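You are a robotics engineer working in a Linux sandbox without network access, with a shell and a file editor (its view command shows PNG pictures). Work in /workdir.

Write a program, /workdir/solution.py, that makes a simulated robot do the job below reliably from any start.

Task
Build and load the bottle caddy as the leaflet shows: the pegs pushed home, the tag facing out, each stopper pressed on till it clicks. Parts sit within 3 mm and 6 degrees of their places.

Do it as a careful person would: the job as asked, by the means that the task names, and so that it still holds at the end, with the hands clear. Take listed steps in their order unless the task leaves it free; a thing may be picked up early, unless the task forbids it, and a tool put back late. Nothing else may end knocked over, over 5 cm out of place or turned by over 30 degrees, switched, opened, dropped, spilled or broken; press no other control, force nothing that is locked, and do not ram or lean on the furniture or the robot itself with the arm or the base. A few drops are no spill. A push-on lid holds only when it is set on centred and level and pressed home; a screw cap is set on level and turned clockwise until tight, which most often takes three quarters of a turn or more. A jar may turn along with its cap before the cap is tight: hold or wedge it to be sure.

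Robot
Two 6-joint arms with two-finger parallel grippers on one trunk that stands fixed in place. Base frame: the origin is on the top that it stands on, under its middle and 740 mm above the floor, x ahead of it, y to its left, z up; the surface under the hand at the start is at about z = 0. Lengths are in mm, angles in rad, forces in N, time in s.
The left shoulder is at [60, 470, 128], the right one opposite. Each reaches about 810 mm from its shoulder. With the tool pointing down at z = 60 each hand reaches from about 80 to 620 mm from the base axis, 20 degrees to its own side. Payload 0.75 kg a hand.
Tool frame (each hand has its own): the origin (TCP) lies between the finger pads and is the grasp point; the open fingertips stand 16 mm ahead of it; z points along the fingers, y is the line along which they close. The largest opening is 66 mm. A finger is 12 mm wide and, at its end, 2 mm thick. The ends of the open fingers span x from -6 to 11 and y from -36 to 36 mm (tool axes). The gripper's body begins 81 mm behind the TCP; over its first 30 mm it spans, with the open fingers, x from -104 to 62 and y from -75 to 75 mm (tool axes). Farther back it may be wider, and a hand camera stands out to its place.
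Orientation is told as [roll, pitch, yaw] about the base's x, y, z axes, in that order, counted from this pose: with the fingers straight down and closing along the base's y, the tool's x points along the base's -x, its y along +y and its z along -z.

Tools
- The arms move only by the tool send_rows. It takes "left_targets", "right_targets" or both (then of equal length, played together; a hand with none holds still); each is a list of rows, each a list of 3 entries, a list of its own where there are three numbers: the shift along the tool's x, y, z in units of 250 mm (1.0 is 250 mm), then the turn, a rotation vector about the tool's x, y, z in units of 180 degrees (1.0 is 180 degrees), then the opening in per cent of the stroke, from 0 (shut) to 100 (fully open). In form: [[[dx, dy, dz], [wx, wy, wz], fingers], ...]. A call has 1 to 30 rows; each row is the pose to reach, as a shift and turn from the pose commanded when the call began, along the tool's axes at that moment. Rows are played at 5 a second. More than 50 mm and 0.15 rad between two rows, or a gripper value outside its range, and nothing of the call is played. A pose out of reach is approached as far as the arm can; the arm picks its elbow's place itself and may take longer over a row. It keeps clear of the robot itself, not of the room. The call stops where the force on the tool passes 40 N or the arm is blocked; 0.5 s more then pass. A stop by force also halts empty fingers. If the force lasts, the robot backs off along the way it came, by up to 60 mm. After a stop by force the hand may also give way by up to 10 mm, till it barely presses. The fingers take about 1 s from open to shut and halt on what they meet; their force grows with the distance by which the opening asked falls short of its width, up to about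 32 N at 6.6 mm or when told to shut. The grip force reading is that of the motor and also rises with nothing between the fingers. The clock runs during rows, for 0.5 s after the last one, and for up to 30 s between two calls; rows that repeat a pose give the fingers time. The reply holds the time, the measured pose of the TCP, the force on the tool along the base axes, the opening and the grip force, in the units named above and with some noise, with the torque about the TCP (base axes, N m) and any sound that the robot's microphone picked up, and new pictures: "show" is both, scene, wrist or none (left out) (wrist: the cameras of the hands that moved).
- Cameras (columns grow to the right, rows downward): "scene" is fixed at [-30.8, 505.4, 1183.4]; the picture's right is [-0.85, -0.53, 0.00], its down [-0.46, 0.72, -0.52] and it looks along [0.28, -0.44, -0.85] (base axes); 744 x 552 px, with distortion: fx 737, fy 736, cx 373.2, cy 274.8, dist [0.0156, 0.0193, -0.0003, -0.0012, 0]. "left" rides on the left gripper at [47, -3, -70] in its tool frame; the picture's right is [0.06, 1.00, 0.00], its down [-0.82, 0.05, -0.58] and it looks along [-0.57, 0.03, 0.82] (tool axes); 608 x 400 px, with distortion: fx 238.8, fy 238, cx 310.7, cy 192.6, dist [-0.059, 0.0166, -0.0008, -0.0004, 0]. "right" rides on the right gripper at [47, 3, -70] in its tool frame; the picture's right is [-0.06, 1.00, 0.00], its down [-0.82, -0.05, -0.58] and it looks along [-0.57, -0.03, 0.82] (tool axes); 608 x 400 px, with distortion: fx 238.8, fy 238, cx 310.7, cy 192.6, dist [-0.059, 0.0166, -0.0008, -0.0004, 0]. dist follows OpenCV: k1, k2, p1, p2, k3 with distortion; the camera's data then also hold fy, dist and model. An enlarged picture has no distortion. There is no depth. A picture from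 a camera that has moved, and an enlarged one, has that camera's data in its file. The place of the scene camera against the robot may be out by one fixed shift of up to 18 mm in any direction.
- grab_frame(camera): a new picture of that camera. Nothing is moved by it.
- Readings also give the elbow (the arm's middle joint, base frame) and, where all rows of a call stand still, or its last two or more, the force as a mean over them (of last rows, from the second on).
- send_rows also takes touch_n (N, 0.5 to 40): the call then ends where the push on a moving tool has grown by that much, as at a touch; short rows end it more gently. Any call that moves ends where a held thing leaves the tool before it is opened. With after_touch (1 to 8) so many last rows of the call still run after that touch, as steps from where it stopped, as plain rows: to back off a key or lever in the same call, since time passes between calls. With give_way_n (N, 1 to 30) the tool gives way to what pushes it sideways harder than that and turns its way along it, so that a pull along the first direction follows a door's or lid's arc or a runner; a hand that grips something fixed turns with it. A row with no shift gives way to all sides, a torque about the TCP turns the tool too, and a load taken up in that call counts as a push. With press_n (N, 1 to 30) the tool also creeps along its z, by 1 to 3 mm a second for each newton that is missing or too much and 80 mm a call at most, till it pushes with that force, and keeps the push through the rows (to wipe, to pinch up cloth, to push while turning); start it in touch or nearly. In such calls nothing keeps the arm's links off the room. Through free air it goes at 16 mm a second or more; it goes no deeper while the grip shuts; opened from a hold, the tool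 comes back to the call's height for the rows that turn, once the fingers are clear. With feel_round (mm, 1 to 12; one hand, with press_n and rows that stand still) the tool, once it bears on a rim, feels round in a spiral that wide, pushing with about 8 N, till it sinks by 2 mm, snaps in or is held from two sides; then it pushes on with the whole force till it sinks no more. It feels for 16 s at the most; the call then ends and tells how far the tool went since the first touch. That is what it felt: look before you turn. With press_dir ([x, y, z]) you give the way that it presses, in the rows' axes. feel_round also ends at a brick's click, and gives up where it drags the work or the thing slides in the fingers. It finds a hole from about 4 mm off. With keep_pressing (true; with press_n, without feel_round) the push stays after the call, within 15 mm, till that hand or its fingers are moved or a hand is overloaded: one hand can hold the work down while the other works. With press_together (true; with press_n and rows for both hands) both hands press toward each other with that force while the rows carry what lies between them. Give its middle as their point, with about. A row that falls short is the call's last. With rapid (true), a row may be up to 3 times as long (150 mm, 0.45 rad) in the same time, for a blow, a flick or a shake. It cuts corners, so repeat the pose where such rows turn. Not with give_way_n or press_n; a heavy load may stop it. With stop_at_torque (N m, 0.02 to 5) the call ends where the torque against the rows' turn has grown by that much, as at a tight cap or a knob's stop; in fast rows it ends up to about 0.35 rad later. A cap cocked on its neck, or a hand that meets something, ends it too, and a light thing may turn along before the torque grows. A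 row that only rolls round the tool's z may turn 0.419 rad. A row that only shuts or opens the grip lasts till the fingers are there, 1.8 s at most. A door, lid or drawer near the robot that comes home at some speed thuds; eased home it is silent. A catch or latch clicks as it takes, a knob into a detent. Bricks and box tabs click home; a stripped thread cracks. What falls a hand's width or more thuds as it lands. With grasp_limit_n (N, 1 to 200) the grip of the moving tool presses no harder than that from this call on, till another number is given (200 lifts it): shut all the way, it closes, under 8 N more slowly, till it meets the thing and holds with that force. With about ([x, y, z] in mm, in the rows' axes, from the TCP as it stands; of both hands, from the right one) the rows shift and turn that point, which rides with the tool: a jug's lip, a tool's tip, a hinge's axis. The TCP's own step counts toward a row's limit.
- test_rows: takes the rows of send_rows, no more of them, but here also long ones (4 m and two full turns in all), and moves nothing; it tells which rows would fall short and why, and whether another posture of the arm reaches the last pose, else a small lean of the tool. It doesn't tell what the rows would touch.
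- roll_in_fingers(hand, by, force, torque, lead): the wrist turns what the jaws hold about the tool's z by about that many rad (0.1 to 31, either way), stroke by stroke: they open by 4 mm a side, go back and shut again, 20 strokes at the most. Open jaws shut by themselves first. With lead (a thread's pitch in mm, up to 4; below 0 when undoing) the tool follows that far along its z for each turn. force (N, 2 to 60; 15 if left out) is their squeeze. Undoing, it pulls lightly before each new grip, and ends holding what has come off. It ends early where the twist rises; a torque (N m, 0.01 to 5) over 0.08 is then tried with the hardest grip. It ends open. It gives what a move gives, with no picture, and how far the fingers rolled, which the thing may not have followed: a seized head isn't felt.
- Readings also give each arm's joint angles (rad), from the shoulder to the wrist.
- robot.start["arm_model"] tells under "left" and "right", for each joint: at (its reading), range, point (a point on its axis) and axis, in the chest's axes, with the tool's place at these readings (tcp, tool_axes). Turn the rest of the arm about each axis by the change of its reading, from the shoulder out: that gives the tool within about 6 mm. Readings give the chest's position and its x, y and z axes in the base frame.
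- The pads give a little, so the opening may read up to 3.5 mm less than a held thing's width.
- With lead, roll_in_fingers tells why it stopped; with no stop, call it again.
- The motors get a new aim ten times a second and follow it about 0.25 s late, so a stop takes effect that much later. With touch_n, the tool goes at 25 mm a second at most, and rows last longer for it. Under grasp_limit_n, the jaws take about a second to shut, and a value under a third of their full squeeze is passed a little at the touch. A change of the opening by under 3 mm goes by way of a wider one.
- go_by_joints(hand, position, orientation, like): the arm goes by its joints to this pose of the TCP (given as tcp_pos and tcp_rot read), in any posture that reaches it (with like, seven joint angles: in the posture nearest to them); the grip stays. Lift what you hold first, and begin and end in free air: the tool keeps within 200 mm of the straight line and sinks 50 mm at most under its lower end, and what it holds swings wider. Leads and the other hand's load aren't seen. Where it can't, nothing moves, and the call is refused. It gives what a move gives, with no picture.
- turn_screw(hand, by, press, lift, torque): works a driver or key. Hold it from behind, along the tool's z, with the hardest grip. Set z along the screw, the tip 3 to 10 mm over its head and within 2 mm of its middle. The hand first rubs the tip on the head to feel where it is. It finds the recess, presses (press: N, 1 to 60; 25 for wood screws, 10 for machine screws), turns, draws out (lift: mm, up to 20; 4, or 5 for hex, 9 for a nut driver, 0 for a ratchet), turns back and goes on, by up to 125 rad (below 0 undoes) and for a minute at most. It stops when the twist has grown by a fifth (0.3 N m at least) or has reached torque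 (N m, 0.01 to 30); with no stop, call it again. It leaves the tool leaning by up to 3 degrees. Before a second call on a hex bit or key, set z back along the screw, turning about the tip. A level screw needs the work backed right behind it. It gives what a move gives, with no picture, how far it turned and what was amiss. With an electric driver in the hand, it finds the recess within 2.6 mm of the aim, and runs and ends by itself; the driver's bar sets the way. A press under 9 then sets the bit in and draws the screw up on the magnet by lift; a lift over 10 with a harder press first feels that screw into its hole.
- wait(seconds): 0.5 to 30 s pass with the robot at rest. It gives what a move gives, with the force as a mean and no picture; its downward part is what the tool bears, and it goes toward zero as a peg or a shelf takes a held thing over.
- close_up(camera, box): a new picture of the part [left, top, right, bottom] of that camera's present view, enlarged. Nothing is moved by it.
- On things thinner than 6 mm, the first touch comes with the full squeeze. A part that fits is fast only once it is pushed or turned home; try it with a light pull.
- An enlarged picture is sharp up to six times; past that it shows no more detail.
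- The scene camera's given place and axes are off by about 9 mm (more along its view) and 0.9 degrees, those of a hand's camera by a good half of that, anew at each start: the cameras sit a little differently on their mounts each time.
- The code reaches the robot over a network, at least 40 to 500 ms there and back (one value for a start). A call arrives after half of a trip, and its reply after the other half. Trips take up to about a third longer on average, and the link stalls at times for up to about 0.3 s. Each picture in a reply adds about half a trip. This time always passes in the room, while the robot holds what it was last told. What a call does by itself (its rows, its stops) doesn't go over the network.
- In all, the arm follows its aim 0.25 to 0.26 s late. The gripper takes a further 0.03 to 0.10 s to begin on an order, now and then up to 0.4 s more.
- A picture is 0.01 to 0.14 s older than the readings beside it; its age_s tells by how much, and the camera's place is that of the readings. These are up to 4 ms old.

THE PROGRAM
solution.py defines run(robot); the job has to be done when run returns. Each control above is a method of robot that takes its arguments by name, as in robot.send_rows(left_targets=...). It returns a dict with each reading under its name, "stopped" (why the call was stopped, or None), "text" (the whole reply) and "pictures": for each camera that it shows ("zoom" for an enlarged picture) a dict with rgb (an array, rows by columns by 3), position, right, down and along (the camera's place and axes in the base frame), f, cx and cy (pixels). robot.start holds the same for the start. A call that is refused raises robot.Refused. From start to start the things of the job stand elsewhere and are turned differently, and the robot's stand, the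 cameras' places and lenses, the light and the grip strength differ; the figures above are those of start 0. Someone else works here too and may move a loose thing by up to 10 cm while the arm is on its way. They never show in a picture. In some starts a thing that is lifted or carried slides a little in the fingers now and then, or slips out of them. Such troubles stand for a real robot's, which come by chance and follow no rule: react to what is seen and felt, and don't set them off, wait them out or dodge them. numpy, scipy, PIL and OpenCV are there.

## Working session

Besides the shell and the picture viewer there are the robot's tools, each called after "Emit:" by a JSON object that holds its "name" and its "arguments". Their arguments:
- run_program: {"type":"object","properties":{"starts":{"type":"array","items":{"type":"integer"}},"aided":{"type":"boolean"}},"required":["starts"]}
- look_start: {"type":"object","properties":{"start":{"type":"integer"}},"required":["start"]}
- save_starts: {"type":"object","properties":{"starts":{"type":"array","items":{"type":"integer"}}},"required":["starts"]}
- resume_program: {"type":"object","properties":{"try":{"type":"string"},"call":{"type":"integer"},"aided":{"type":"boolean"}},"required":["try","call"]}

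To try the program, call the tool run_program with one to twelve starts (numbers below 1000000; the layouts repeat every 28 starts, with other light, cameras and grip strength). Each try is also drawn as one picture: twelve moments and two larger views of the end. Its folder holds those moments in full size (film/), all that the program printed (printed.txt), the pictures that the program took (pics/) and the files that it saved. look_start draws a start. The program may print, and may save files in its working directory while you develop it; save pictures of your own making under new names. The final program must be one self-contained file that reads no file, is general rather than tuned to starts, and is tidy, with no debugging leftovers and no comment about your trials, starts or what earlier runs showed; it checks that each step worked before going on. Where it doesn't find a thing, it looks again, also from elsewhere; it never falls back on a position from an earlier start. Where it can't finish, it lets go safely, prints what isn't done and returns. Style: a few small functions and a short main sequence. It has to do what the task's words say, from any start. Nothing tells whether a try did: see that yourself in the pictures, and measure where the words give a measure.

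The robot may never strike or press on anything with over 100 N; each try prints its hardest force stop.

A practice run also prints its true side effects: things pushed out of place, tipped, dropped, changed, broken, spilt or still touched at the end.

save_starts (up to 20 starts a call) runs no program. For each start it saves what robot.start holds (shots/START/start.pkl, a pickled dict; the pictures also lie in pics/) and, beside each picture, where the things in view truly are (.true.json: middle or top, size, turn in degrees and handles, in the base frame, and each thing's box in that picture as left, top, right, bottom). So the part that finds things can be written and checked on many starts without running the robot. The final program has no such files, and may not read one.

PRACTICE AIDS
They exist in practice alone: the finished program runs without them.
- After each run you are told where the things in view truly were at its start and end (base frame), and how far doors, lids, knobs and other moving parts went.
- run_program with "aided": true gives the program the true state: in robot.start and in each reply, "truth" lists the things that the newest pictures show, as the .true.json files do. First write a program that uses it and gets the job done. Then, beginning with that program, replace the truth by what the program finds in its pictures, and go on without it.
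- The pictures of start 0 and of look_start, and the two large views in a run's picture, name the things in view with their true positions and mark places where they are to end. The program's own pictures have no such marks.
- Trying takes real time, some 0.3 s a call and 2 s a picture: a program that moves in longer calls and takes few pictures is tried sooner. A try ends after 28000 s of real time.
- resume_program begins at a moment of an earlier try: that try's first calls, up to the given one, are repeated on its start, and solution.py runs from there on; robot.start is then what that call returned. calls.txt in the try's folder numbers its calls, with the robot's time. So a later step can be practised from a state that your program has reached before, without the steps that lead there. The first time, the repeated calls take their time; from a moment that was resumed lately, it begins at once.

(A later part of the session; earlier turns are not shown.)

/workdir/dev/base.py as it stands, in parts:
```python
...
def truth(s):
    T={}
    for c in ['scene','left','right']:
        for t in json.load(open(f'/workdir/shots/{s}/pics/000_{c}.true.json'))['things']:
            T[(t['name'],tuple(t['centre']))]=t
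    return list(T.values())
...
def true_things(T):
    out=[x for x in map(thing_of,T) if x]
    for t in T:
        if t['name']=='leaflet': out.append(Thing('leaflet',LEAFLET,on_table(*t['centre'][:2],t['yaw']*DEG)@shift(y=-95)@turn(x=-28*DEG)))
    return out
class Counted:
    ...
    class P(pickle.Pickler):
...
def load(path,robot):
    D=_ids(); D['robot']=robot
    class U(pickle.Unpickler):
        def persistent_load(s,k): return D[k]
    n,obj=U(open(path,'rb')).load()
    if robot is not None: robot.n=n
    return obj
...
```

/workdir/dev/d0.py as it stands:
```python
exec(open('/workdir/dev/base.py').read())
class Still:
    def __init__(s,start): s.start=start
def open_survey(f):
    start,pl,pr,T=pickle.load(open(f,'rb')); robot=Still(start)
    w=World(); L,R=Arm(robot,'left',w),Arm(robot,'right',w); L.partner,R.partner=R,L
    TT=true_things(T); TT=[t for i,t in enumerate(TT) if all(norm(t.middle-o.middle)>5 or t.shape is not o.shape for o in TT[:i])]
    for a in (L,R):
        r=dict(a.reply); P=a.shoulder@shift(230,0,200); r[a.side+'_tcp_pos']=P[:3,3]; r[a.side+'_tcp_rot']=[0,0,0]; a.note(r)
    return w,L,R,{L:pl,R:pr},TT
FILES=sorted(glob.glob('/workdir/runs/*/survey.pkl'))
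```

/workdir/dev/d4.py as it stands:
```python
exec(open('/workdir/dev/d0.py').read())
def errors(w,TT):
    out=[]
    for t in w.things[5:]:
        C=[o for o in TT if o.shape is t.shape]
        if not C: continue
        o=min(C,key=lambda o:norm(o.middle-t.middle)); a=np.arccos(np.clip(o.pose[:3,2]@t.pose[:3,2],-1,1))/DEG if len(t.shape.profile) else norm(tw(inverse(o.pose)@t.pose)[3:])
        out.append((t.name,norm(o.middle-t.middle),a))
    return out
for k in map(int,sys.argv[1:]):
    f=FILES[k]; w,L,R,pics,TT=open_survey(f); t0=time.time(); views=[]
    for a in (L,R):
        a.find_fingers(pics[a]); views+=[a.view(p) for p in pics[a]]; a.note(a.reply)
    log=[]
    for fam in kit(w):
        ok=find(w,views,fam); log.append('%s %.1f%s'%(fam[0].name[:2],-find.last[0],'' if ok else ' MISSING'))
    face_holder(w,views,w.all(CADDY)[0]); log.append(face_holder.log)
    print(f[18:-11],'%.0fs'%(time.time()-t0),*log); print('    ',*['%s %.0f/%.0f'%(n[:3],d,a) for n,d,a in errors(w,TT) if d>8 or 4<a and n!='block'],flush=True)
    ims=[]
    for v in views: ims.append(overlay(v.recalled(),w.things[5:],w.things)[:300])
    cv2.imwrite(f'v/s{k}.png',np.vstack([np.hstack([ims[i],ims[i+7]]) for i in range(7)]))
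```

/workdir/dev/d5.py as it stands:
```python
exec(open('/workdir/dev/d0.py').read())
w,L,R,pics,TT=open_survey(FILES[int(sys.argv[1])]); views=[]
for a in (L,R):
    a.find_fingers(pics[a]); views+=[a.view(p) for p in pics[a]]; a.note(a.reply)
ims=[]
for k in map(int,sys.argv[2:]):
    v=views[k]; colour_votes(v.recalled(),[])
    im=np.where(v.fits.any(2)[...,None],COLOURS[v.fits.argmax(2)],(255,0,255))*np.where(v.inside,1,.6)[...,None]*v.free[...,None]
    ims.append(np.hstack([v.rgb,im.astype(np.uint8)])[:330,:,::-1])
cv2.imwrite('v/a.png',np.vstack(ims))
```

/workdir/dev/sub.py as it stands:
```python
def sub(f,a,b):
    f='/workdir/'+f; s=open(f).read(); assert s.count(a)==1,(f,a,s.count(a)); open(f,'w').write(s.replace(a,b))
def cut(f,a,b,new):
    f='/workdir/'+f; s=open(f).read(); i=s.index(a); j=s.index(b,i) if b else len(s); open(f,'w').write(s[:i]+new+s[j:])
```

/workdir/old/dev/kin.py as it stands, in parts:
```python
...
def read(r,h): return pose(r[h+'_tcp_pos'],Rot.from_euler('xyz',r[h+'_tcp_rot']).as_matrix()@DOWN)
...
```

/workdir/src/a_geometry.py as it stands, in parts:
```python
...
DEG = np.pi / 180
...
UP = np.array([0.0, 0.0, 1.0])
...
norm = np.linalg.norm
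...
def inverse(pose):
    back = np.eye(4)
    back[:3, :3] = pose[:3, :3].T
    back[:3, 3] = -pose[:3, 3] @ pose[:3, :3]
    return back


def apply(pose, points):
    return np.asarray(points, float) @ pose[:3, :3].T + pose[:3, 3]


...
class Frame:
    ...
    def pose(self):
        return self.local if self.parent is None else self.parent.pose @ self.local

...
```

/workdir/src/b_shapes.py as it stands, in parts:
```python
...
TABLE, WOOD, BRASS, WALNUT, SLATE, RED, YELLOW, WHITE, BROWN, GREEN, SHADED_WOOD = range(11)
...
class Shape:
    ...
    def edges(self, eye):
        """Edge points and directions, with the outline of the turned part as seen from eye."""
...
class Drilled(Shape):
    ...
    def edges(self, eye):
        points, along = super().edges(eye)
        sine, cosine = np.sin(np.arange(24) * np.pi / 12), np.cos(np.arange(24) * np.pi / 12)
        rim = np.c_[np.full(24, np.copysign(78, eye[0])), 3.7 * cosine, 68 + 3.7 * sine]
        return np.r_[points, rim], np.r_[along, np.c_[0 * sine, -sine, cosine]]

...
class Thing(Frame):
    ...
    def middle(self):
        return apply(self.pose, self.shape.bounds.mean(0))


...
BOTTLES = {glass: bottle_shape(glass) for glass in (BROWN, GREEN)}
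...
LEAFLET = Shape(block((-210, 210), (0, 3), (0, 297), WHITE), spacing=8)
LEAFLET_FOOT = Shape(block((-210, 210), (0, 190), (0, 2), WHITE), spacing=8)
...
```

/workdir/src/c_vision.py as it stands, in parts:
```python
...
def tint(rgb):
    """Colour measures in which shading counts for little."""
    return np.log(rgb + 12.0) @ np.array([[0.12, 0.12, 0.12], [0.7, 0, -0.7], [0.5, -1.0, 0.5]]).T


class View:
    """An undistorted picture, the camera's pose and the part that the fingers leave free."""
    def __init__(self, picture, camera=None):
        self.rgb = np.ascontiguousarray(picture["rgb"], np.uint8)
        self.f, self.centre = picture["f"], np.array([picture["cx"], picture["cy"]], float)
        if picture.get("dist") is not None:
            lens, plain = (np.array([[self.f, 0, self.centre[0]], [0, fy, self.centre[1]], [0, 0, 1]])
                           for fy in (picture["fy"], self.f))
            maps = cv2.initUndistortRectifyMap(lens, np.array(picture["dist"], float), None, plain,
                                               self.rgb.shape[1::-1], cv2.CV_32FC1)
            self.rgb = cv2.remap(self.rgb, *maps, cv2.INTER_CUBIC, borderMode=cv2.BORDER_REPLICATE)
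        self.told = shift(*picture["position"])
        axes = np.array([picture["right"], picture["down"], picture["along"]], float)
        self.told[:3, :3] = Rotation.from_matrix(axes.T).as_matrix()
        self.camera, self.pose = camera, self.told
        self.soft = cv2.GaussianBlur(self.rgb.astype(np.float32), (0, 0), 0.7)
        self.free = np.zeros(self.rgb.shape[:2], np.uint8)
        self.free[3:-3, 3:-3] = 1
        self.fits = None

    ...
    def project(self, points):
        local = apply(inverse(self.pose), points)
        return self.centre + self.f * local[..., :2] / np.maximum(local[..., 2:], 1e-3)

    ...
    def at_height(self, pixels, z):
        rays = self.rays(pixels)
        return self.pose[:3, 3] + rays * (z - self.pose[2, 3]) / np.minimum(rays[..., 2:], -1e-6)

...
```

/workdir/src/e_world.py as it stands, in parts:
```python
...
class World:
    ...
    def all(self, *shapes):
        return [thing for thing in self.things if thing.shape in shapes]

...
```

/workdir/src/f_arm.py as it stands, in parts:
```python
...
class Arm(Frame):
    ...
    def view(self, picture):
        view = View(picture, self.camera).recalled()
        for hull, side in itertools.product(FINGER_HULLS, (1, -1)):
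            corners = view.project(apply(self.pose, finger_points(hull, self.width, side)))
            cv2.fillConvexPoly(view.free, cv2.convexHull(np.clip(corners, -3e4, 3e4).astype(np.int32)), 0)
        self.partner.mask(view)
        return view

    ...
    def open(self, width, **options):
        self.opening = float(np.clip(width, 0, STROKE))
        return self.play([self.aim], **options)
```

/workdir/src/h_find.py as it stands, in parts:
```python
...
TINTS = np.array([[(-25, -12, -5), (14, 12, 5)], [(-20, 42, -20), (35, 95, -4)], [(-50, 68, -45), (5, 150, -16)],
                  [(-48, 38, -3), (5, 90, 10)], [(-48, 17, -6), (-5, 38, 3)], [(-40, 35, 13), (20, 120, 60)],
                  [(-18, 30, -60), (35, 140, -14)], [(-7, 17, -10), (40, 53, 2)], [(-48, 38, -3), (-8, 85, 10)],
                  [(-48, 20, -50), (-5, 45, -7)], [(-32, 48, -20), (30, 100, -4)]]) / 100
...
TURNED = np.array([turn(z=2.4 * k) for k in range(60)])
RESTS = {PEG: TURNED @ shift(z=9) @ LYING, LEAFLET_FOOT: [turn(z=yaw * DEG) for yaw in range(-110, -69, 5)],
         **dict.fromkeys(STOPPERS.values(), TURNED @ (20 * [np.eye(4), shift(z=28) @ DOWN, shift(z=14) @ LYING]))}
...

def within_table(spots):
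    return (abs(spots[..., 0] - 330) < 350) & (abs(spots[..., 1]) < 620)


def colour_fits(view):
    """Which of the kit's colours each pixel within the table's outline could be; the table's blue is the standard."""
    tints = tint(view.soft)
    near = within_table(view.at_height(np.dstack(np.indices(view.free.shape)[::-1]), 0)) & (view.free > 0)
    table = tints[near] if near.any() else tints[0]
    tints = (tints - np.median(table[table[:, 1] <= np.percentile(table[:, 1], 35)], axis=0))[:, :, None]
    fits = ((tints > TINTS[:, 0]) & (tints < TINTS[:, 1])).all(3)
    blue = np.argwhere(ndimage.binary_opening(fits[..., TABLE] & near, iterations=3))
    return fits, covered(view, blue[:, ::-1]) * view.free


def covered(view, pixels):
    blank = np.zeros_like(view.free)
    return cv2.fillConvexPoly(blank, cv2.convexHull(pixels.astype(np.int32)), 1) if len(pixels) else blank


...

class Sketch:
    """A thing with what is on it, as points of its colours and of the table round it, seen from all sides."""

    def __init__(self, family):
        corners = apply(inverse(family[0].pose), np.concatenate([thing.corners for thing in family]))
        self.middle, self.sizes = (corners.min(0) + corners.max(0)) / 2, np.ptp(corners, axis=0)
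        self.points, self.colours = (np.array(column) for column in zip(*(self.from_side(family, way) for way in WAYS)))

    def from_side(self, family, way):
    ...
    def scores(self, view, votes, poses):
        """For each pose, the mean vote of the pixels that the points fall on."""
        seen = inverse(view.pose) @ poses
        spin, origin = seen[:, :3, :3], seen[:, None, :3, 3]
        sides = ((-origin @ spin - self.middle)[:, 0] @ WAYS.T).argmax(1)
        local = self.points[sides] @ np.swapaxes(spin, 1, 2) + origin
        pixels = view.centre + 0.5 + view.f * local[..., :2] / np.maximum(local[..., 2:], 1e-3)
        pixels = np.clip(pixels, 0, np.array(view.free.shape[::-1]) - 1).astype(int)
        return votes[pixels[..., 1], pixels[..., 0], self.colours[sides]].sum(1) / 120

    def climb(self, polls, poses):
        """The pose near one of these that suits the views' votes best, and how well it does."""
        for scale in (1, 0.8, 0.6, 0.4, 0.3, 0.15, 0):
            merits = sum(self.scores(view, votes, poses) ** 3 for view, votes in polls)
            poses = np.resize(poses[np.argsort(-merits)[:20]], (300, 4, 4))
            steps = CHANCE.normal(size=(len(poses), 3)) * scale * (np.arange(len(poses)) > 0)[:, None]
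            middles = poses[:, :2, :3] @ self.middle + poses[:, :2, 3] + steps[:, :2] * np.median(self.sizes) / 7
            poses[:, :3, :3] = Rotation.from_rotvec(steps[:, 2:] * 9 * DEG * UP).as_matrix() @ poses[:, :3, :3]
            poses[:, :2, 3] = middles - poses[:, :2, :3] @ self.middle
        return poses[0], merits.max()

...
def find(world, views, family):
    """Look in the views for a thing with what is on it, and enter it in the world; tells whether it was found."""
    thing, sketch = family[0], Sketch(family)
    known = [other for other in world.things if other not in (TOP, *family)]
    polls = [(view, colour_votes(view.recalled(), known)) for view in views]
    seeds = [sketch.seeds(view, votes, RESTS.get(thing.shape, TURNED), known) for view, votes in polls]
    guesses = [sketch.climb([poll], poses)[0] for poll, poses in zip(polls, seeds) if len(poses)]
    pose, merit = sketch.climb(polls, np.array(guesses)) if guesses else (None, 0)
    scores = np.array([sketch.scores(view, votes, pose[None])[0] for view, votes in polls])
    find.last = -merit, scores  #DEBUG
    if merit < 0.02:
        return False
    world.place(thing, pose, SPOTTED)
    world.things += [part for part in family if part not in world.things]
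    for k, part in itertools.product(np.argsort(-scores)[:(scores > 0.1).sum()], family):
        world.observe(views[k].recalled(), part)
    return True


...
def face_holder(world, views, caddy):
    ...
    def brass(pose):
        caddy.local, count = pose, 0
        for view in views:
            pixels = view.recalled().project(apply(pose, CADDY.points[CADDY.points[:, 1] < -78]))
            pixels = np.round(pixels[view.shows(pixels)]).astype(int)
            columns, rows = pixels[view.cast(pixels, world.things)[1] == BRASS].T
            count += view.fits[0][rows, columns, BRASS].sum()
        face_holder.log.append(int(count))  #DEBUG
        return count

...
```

View /workdir/v/a.png

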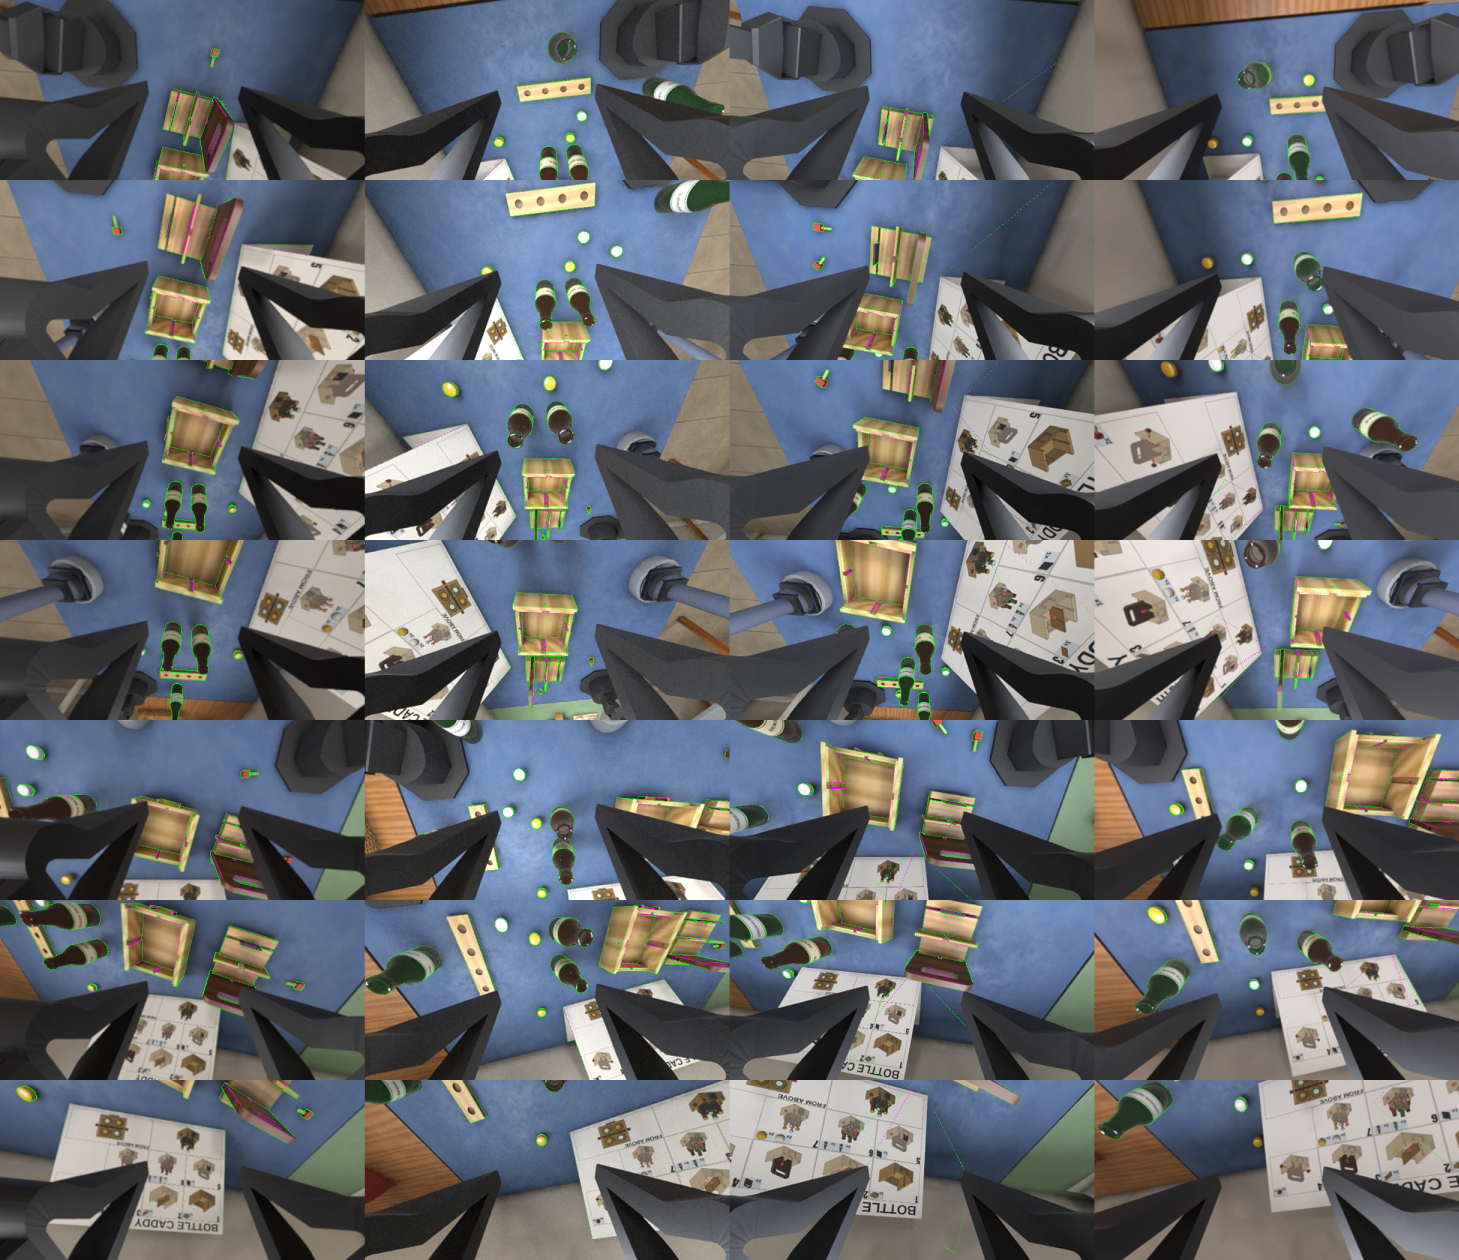

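```bash
cd /workdir && cat > /tmp/e.py <<'E'
exec(open('/workdir/dev/sub.py').read())
f='src/h_find.py'
sub(f,'''def within_table(spots):
    return (abs(spots[..., 0] - 330) < 350) & (abs(spots[..., 1]) < 620)
''','''def within_table(spots, margin=0):
    return (abs(spots[..., 0] - 330) < 350 - margin) & (abs(spots[..., 1]) < 620 - margin)
''')
sub(f,'''    near = within_table(view.at_height(np.dstack(np.indices(view.free.shape)[::-1]), 0)) & (view.free > 0)
''','''    spots = view.at_height(np.dstack(np.indices(view.free.shape)[::-1]), 0)
    near = within_table(spots) & (view.free > 0)
''')
sub(f,'covered(view, blue[:, ::-1]) * view.free','(covered(view, blue[:, ::-1]) | within_table(spots, 90)) * view.free')
sub(f,'steps[:, 2:] * 9 * DEG * UP','steps[:, 2:] * min(0.16, 25 / norm(self.sizes)) * UP')
sub(f,'range(-110, -69, 5)','range(-102, -77, 4)')
sub(f,'if merit < 0.02:','if merit < (0.005 if thing.shape is LEAFLET_FOOT else 0.15):')
sub('dev/d4.py',"    ims=[]","    if k==2: print([t.middle for t in w.all(BOTTLES[GREEN])],[t.middle for t in TT if t.shape is BOTTLES[GREEN]])\n    ims=[]")
E
python3 /tmp/e.py; python3 dev/d4.py 2 0 3 > /tmp/a & python3 dev/d4.py 14 15 9; wait; cat /tmp/a; sed -i 's/v.fits.any(2)/v.fits[0].any(2)/; s/v.fits.argmax/v.fits[0].argmax/; s/v.inside/v.fits[1]/' dev/d5.py; rm v/a.png; python3 dev/d5.py 2 7 8
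```

```text
start30 28s st 1.0 ca 4.6 le 0.6 gr 3.1 br 5.1 gr 1.4 br 0.5 bl 1.8 pe 1.4 pe 1.2 wh 3.8 wh 3.4 ye 1.5 ye 0.5 [47, 0, 0, 0]
    
start49 31s st 0.6 ca 2.8 le 0.1 gr 4.3 br 4.4 gr 1.0 br 2.1 bl 3.7 pe 2.2 pe 1.8 wh 5.1 wh 2.4 ye 1.8 ye 1.3 [383, 0, 0, 0]
    
start23 32s st 2.1 ca 6.9 le 0.0 gr 4.6 br 4.8 gr 2.4 br 1.6 bl 3.6 pe 2.9 pe 1.6 wh 4.0 wh 1.2 ye 2.7 ye 1.2 [165, 2, 0, 0]
    
start16 30s st 0.9 ca 5.7 le 0.2 gr 0.8 br 4.2 gr 0.3 br 1.1 bl 3.3 pe 1.8 pe 1.8 wh 3.1 wh 2.9 ye 2.1 ye 2.1 [271, 0, 0, 0]
     gre 338/0
[array([ 263.96, -465.98,   88.95]), array([ 332.62, -136.78,   88.87])] [array([ 266. , -468. ,   88.9]), array([  10. , -338. ,   88.9])]
start2 30s st 1.0 ca 5.5 le 0.7 gr 2.3 br 4.5 gr 0.9 br 0.9 bl 1.9 pe 1.5 pe 0.9 wh 3.7 wh 3.7 ye 1.8 ye 1.5 [45, 0, 0, 0]
    
start3 35s st 1.5 ca 6.5 le 0.0 gr 5.6 br 1.2 gr 0.9 br 0.9 bl 4.7 pe 2.0 pe 1.4 wh 4.7 wh 2.5 ye 2.7 ye 1.9 [114, 0, 0, 0]
    
```

View /workdir/v/a.png

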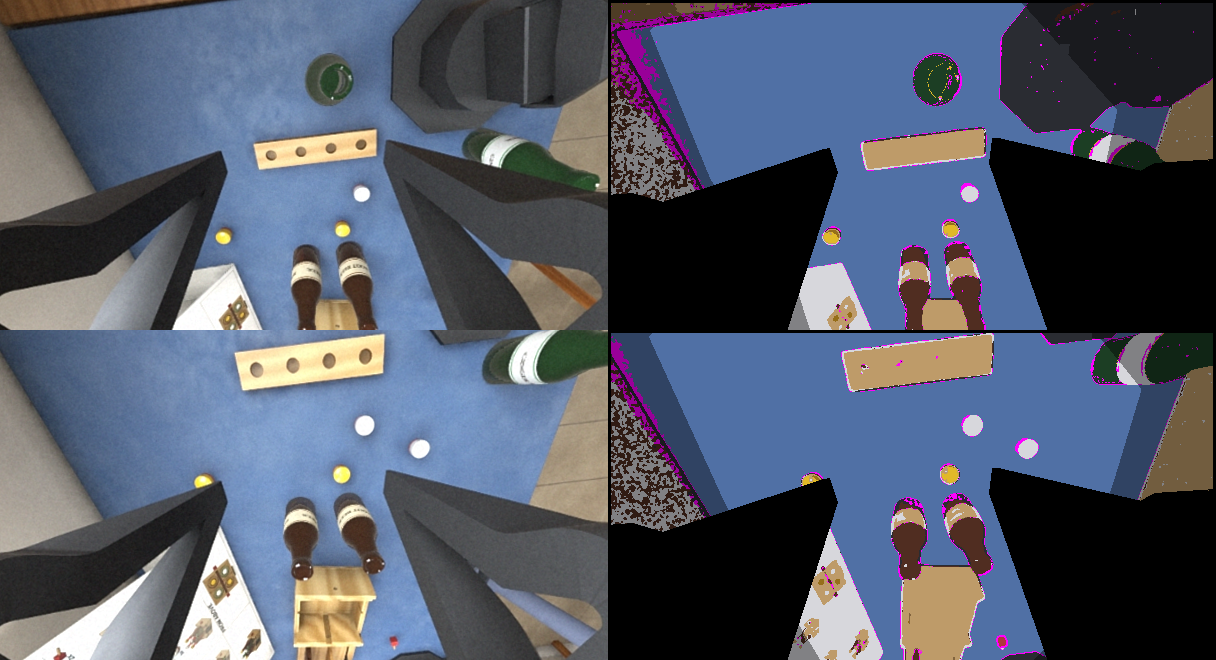

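```bash
cd /workdir && cat > /tmp/e.py <<'E'
exec(open('/workdir/dev/sub.py').read())
f='src/h_find.py'
cut(f,'def within_table','class Sketch','''def within_table(spots, margin=0):
    return (abs(spots[..., 0] - 305) < 375 - margin) & (abs(spots[..., 1]) < 620 - margin)


def covered(view, pixels):
    blank = np.zeros_like(view.free)
    return cv2.fillConvexPoly(blank, cv2.convexHull(pixels.astype(np.int32)), 1) if len(pixels) else blank


def colour_votes(view):
    """How each pixel speaks for a thing that would show each colour there; the table's blue is the standard."""
    tints = tint(view.soft)
    spots = view.at_height(np.dstack(np.indices(view.free.shape)[::-1]), 0)
    near = within_table(spots) & (view.free > 0)
    table = tints[near] if near.any() else tints[0]
    tints = (tints - np.median(table[table[:, 1] <= np.percentile(table[:, 1], 35)], axis=0))[:, :, None]
    fits = ((tints > TINTS[:, 0]) & (tints < TINTS[:, 1])).all(3)
    blue = np.argwhere(ndimage.binary_opening(fits[..., TABLE] & near, iterations=3))
    votes = fits.astype(np.int8) * 2 - fits[..., TABLE, None] - ~ndimage.maximum_filter(fits, (5, 5, 1))
    votes[..., TABLE] = -4 * ~fits[..., TABLE]
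    votes[..., ROOM_COLOURS] *= (covered(view, blue[:, ::-1]) | within_table(spots, 90))[..., None] > 0
    return votes * (view.free[..., None] > 0)


def unexplained(view, known):
    """A view's colour votes without those that known things account for."""
    if view.votes is None:
        view.votes = colour_votes(view)
    votes = view.votes.copy()
    for thing in known:
        points = apply(thing.pose, thing.shape.edges(np.zeros(3))[0])
        pixels = view.project(points[apply(inverse(view.pose), points)[:, 2] > 20])
        rows, columns = np.nonzero(cv2.dilate(covered(view, pixels), np.ones((5, 5))))
        own = (view.votes[rows, columns][:, thing.shape.colours] > 0).any(1)
        votes[rows[own], columns[own]] = votes[rows, columns, TABLE] = 0
        votes[rows, columns] += votes[rows, columns] == -1
    return votes


''')
sub(f,'.sum(1) / 120','.sum(1) / 240')
sub(f,'WAYS = ','ROOM_COLOURS = [TABLE, WOOD, SHADED_WOOD, SLATE, WHITE]\nWAYS = ')
sub('src/c_vision.py','self.fits = None','self.votes = None')
sub(f,'view.fits[0][rows, columns, BRASS].sum()','(view.votes[rows, columns, BRASS] > 0).sum()')
sub('dev/d4.py',"    if k==2: print([t.middle for t in w.all(BOTTLES[GREEN])],[t.middle for t in TT if t.shape is BOTTLES[GREEN]])\n","")
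E
python3 /tmp/e.py; cat > dev/d3.py <<'E'
exec(open('/workdir/dev/d0.py').read())
print([(s,t.name[-12:],*t.middle[:2].round().astype(int).tolist()) for s in range(28) for t in true_things(truth(s)) if t.shape is not LEAFLET and (t.middle[0]<90 or t.middle[0]>560 or abs(t.middle[1])>490)])
E
python3 dev/d3.py; python3 dev/d4.py 0 1 2 3 5 11 12 13 > /tmp/a & python3 dev/d4.py 6 7 8 9 10 14 15 17 | grep '[a-z]'; wait; grep '[a-z]' /tmp/a
```

```text
[(0, 'llow stopper', 402, -494), (1, 'hite stopper', 79, -352), (2, 'locking peg', 37, 228), (2, 'locking peg', 64, 320), (2, 'brown bottle', 67, -119), (3, 'brown bottle', 74, -92), (3, 'green bottle', 569, -347), (3, 'llow stopper', 88, -254), (5, 'llow stopper', 72, -283), (7, 'hite stopper', 84, -192), (8, 'hite stopper', 77, -170), (10, 'hite stopper', 65, -321), (11, 'locking peg', 236, 536), (11, 'brown bottle', 66, -72), (12, 'brown bottle', 69, -278), (13, 'green bottle', 81, -159), (14, 'green bottle', 342, -521), (15, 'locking peg', 570, 330), (15, 'green bottle', 598, -298), (16, 'green bottle', 10, -338), (17, 'brown bottle', 260, -504), (17, 'llow stopper', 44, -330), (18, 'locking peg', 34, 145), (18, 'hite stopper', 5, -307), (23, 'hite stopper', 583, -270), (24, 'green bottle', 60, -260)]Traceback (most recent call last):
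  File "/workdir/dev/d4.py", line 16, in <module>
    ok=find(w,views,fam); log.append('%s %.1f%s'%(fam[0].name[:2],-find.last[0],'' if ok else ' MISSING'))
  File "/workdir/src/h_find.py", line 112, in find
    polls = [(view, colour_votes(view.recalled(), known)) for view in views]
                    ~~~~~~~~~~~~^^^^^^^^^^^^^^^^^^^^^^^^
TypeError: colour_votes() takes 1 positional argument but 2 were given
Traceback (most recent call last):
  File "/workdir/dev/d4.py", line 16, in <module>
    ok=find(w,views,fam); log.append('%s %.1f%s'%(fam[0].name[:2],-find.last[0],'' if ok else ' MISSING'))
  File "/workdir/src/h_find.py", line 112, in find
    polls = [(view, colour_votes(view.recalled(), known)) for view in views]
                    ~~~~~~~~~~~~^^^^^^^^^^^^^^^^^^^^^^^^
TypeError: colour_votes() takes 1 positional argument but 2 were given
```

```bash
cd /workdir && sed -i 's/(view, colour_votes(view.recalled(), known))/(view, unexplained(view.recalled(), known))/' src/h_find.py; cat > dev/d6.py <<'E'
exec(open('/workdir/dev/d0.py').read())
out=pickle.load(open('/workdir/dev/cal.pkl','rb'))
for k in (0,1,2,3,5,6,7,8,9,15):
    w,L,R,pics,TT=open_survey(FILES[k]); P=pics[L][3:]+pics[L][:3]+pics[R][3:]+pics[R][:3]; S=[]
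    for i in (2,3,4,9,10,11):
        v=View(P[i]); v.pose=out[14*k+i][4]; v.free=out[14*k+i][2]; t=tint(v.soft); b=t[...,1]<np.percentile(t[...,1],15)+.1
        b=ndimage.binary_opening(b&(v.free>0),iterations=3); lab,n=ndimage.label(b); b=lab==1+np.bincount(lab.ravel())[1:].argmax()
        S.append(v.at_height(np.argwhere(b)[:,::-1],0))
    S=np.concatenate(S); print(FILES[k][18:-11],np.percentile(S[:,:2],[.02,99.98],axis=0).T.round().tolist(),round(max(t.middle[0] for t in TT if t.shape is not LEAFLET)),[t.pose[0,3].round() for t in TT if t.shape is LEAFLET])
E
python3 dev/d6.py; python3 dev/d4.py 0 1 2 3 5 11 12 13 > /tmp/a & python3 dev/d4.py 6 7 8 9 10 14 15 17 | grep '[a-z]'; wait; grep '[a-z]' /tmp/a
```

```text
start2 [[-150.0, 978.0], [-681.0, 647.0]] 525 [np.float64(389.0)]
start7 [[-66.0, 742.0], [-579.0, 619.0]] 462 []
start16 [[-44.0, 692.0], [-578.0, 617.0]] 483 [np.float64(474.0)]
start3 [[-65.0, 742.0], [-578.0, 618.0]] 569 []
start1 [[-167.0, 643.0], [-579.0, 631.0]] 441 [np.float64(380.0)]
start13 [[-61.0, 743.0], [-578.0, 619.0]] 466 [np.float64(523.0)]
start14 [[-62.0, 741.0], [-626.0, 570.0]] 510 []
start22 [[-66.0, 742.0], [-580.0, 619.0]] 505 []
start23 [[-65.0, 741.0], [-579.0, 620.0]] 583 []
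start49 [[-117.0, 692.0], [-530.0, 669.0]] 536 [np.float64(497.0)]
start13 42s st 1.5 ca 4.3 le 0.1 gr 3.3 br 3.4 gr 2.4 br 2.6 bl 4.0 pe 3.0 pe 1.9 wh 2.7 wh 1.0 ye 1.7 ye 1.6 [0, 0, 396, 0]
     yel 813/90
start14 38s st 1.8 ca 4.2 le 0.2 gr 5.1 br 4.5 gr 2.1 br 3.2 bl 1.6 pe 1.7 pe 1.7 wh 3.0 wh 2.3 ye 2.1 ye 1.9 [335, 0, 0, 0]
     yel 1013/90 yel 918/0
start22 30s st 0.5 ca 4.6 le 0.0 gr 3.1 br 2.7 gr 0.9 br 3.2 bl 2.6 pe 3.0 pe 1.7 wh 2.1 wh 1.2 ye 1.9 ye 1.9 [111, 0, 0, 0]
     gre 10/0 yel 764/90 yel 777/90
start23 29s st 2.5 ca 6.8 le 0.0 gr 4.6 br 4.3 gr 2.5 br 3.3 bl 3.6 pe 2.6 pe 1.3 wh 3.1 wh 0.9 ye 2.0 ye 1.7 [183, 2, 0, 0]
     yel 960/90
start29 30s st 1.1 ca 5.9 le 0.5 gr 4.2 br 3.3 gr 1.5 br 2.1 bl 2.8 pe 2.3 pe 2.2 wh 4.3 wh 2.0 ye 1.7 ye 1.5 [356, 0, 0, 0]
     yel 759/0
start30 28s st 0.8 ca 4.4 le 0.5 gr 3.3 br 5.0 gr 2.4 br 1.1 bl 1.9 pe 1.5 pe 1.3 wh 2.7 wh 2.6 ye 1.4 ye 1.3 [47, 0, 0, 0]
     yel 984/0 yel 910/0
start49 28s st 0.3 ca 2.6 le 0.1 gr 4.0 br 4.1 gr 1.7 br 3.6 bl 3.4 pe 2.0 pe 1.5 wh 4.0 wh 1.7 ye 1.3 ye 1.0 [396, 0, 0, 0]
     lea 8/0 gre 9/0 bro 9/0 whi 8/0
start69 29s st 1.0 ca 4.6 le 0.1 gr 3.5 br 4.0 gr 1.9 br 4.1 bl 4.6 pe 2.6 pe 1.6 wh 3.6 wh 1.4 ye 1.8 ye 1.3 [0, 0, 295, 0]
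     yel 819/90
start2 34s st 0.9 ca 5.4 le 0.6 gr 2.2 br 4.4 gr 1.7 br 1.8 bl 2.0 pe 1.3 pe 0.9 wh 3.2 wh 2.5 ye 1.5 ye 1.6 [45, 0, 0, 0]
     yel 922/90 yel 989/90
start7 35s st 1.0 ca 4.4 le 0.0 gr 3.0 br 4.5 gr 1.4 br 3.6 bl 3.4 pe 2.2 pe 1.5 wh 2.4 wh 1.6 ye 1.6 ye 1.6 [317, 0, 0, 0]
     yel 717/90
start16 32s st 0.9 ca 5.3 le 0.2 gr 1.5 br 4.3 gr 0.5 br 4.0 bl 3.2 pe 1.6 pe 1.3 wh 2.5 wh 2.1 ye 2.1 ye 1.7 [286, 0, 0, 0]
     yel 862/90
start3 28s st 1.5 ca 5.9 le 0.0 gr 5.8 br 1.9 gr 2.5 br 1.8 bl 4.6 pe 1.8 pe 1.2 wh 4.0 wh 1.8 ye 1.6 ye 1.4 [115, 0, 0, 0]
     yel 780/90
start1 29s st 1.0 ca 6.6 le 0.6 gr 4.1 br 3.4 gr 1.6 br 2.0 bl 3.4 pe 3.2 pe 3.0 wh 4.6 wh 2.0 ye 1.4 ye 1.6 [410, 0, 0, 0]
     yel 763/90
start41 29s st 1.0 ca 3.9 le 0.1 gr 3.7 br 4.2 gr 2.7 br 3.4 bl 4.3 pe 1.9 pe 1.4 wh 2.9 wh 0.9 ye 1.3 ye 1.3 [0, 0, 308, 0]
     yel 841/0 yel 791/0
start42 29s st 1.4 ca 4.1 le 0.1 gr 4.7 br 3.5 gr 1.6 br 2.9 bl 2.1 pe 1.6 pe 1.8 wh 3.0 wh 2.7 ye 2.0 ye 1.9 [248, 0, 0, 2]
     yel 894/0 yel 943/90
start51 29s st 2.5 ca 6.5 le 0.0 gr 4.7 br 4.3 gr 2.5 br 3.2 bl 2.9 pe 3.4 pe 1.6 wh 3.0 wh 0.5 ye 1.5 ye 1.6 [270, 1, 0, 0]
     yel 939/90
```

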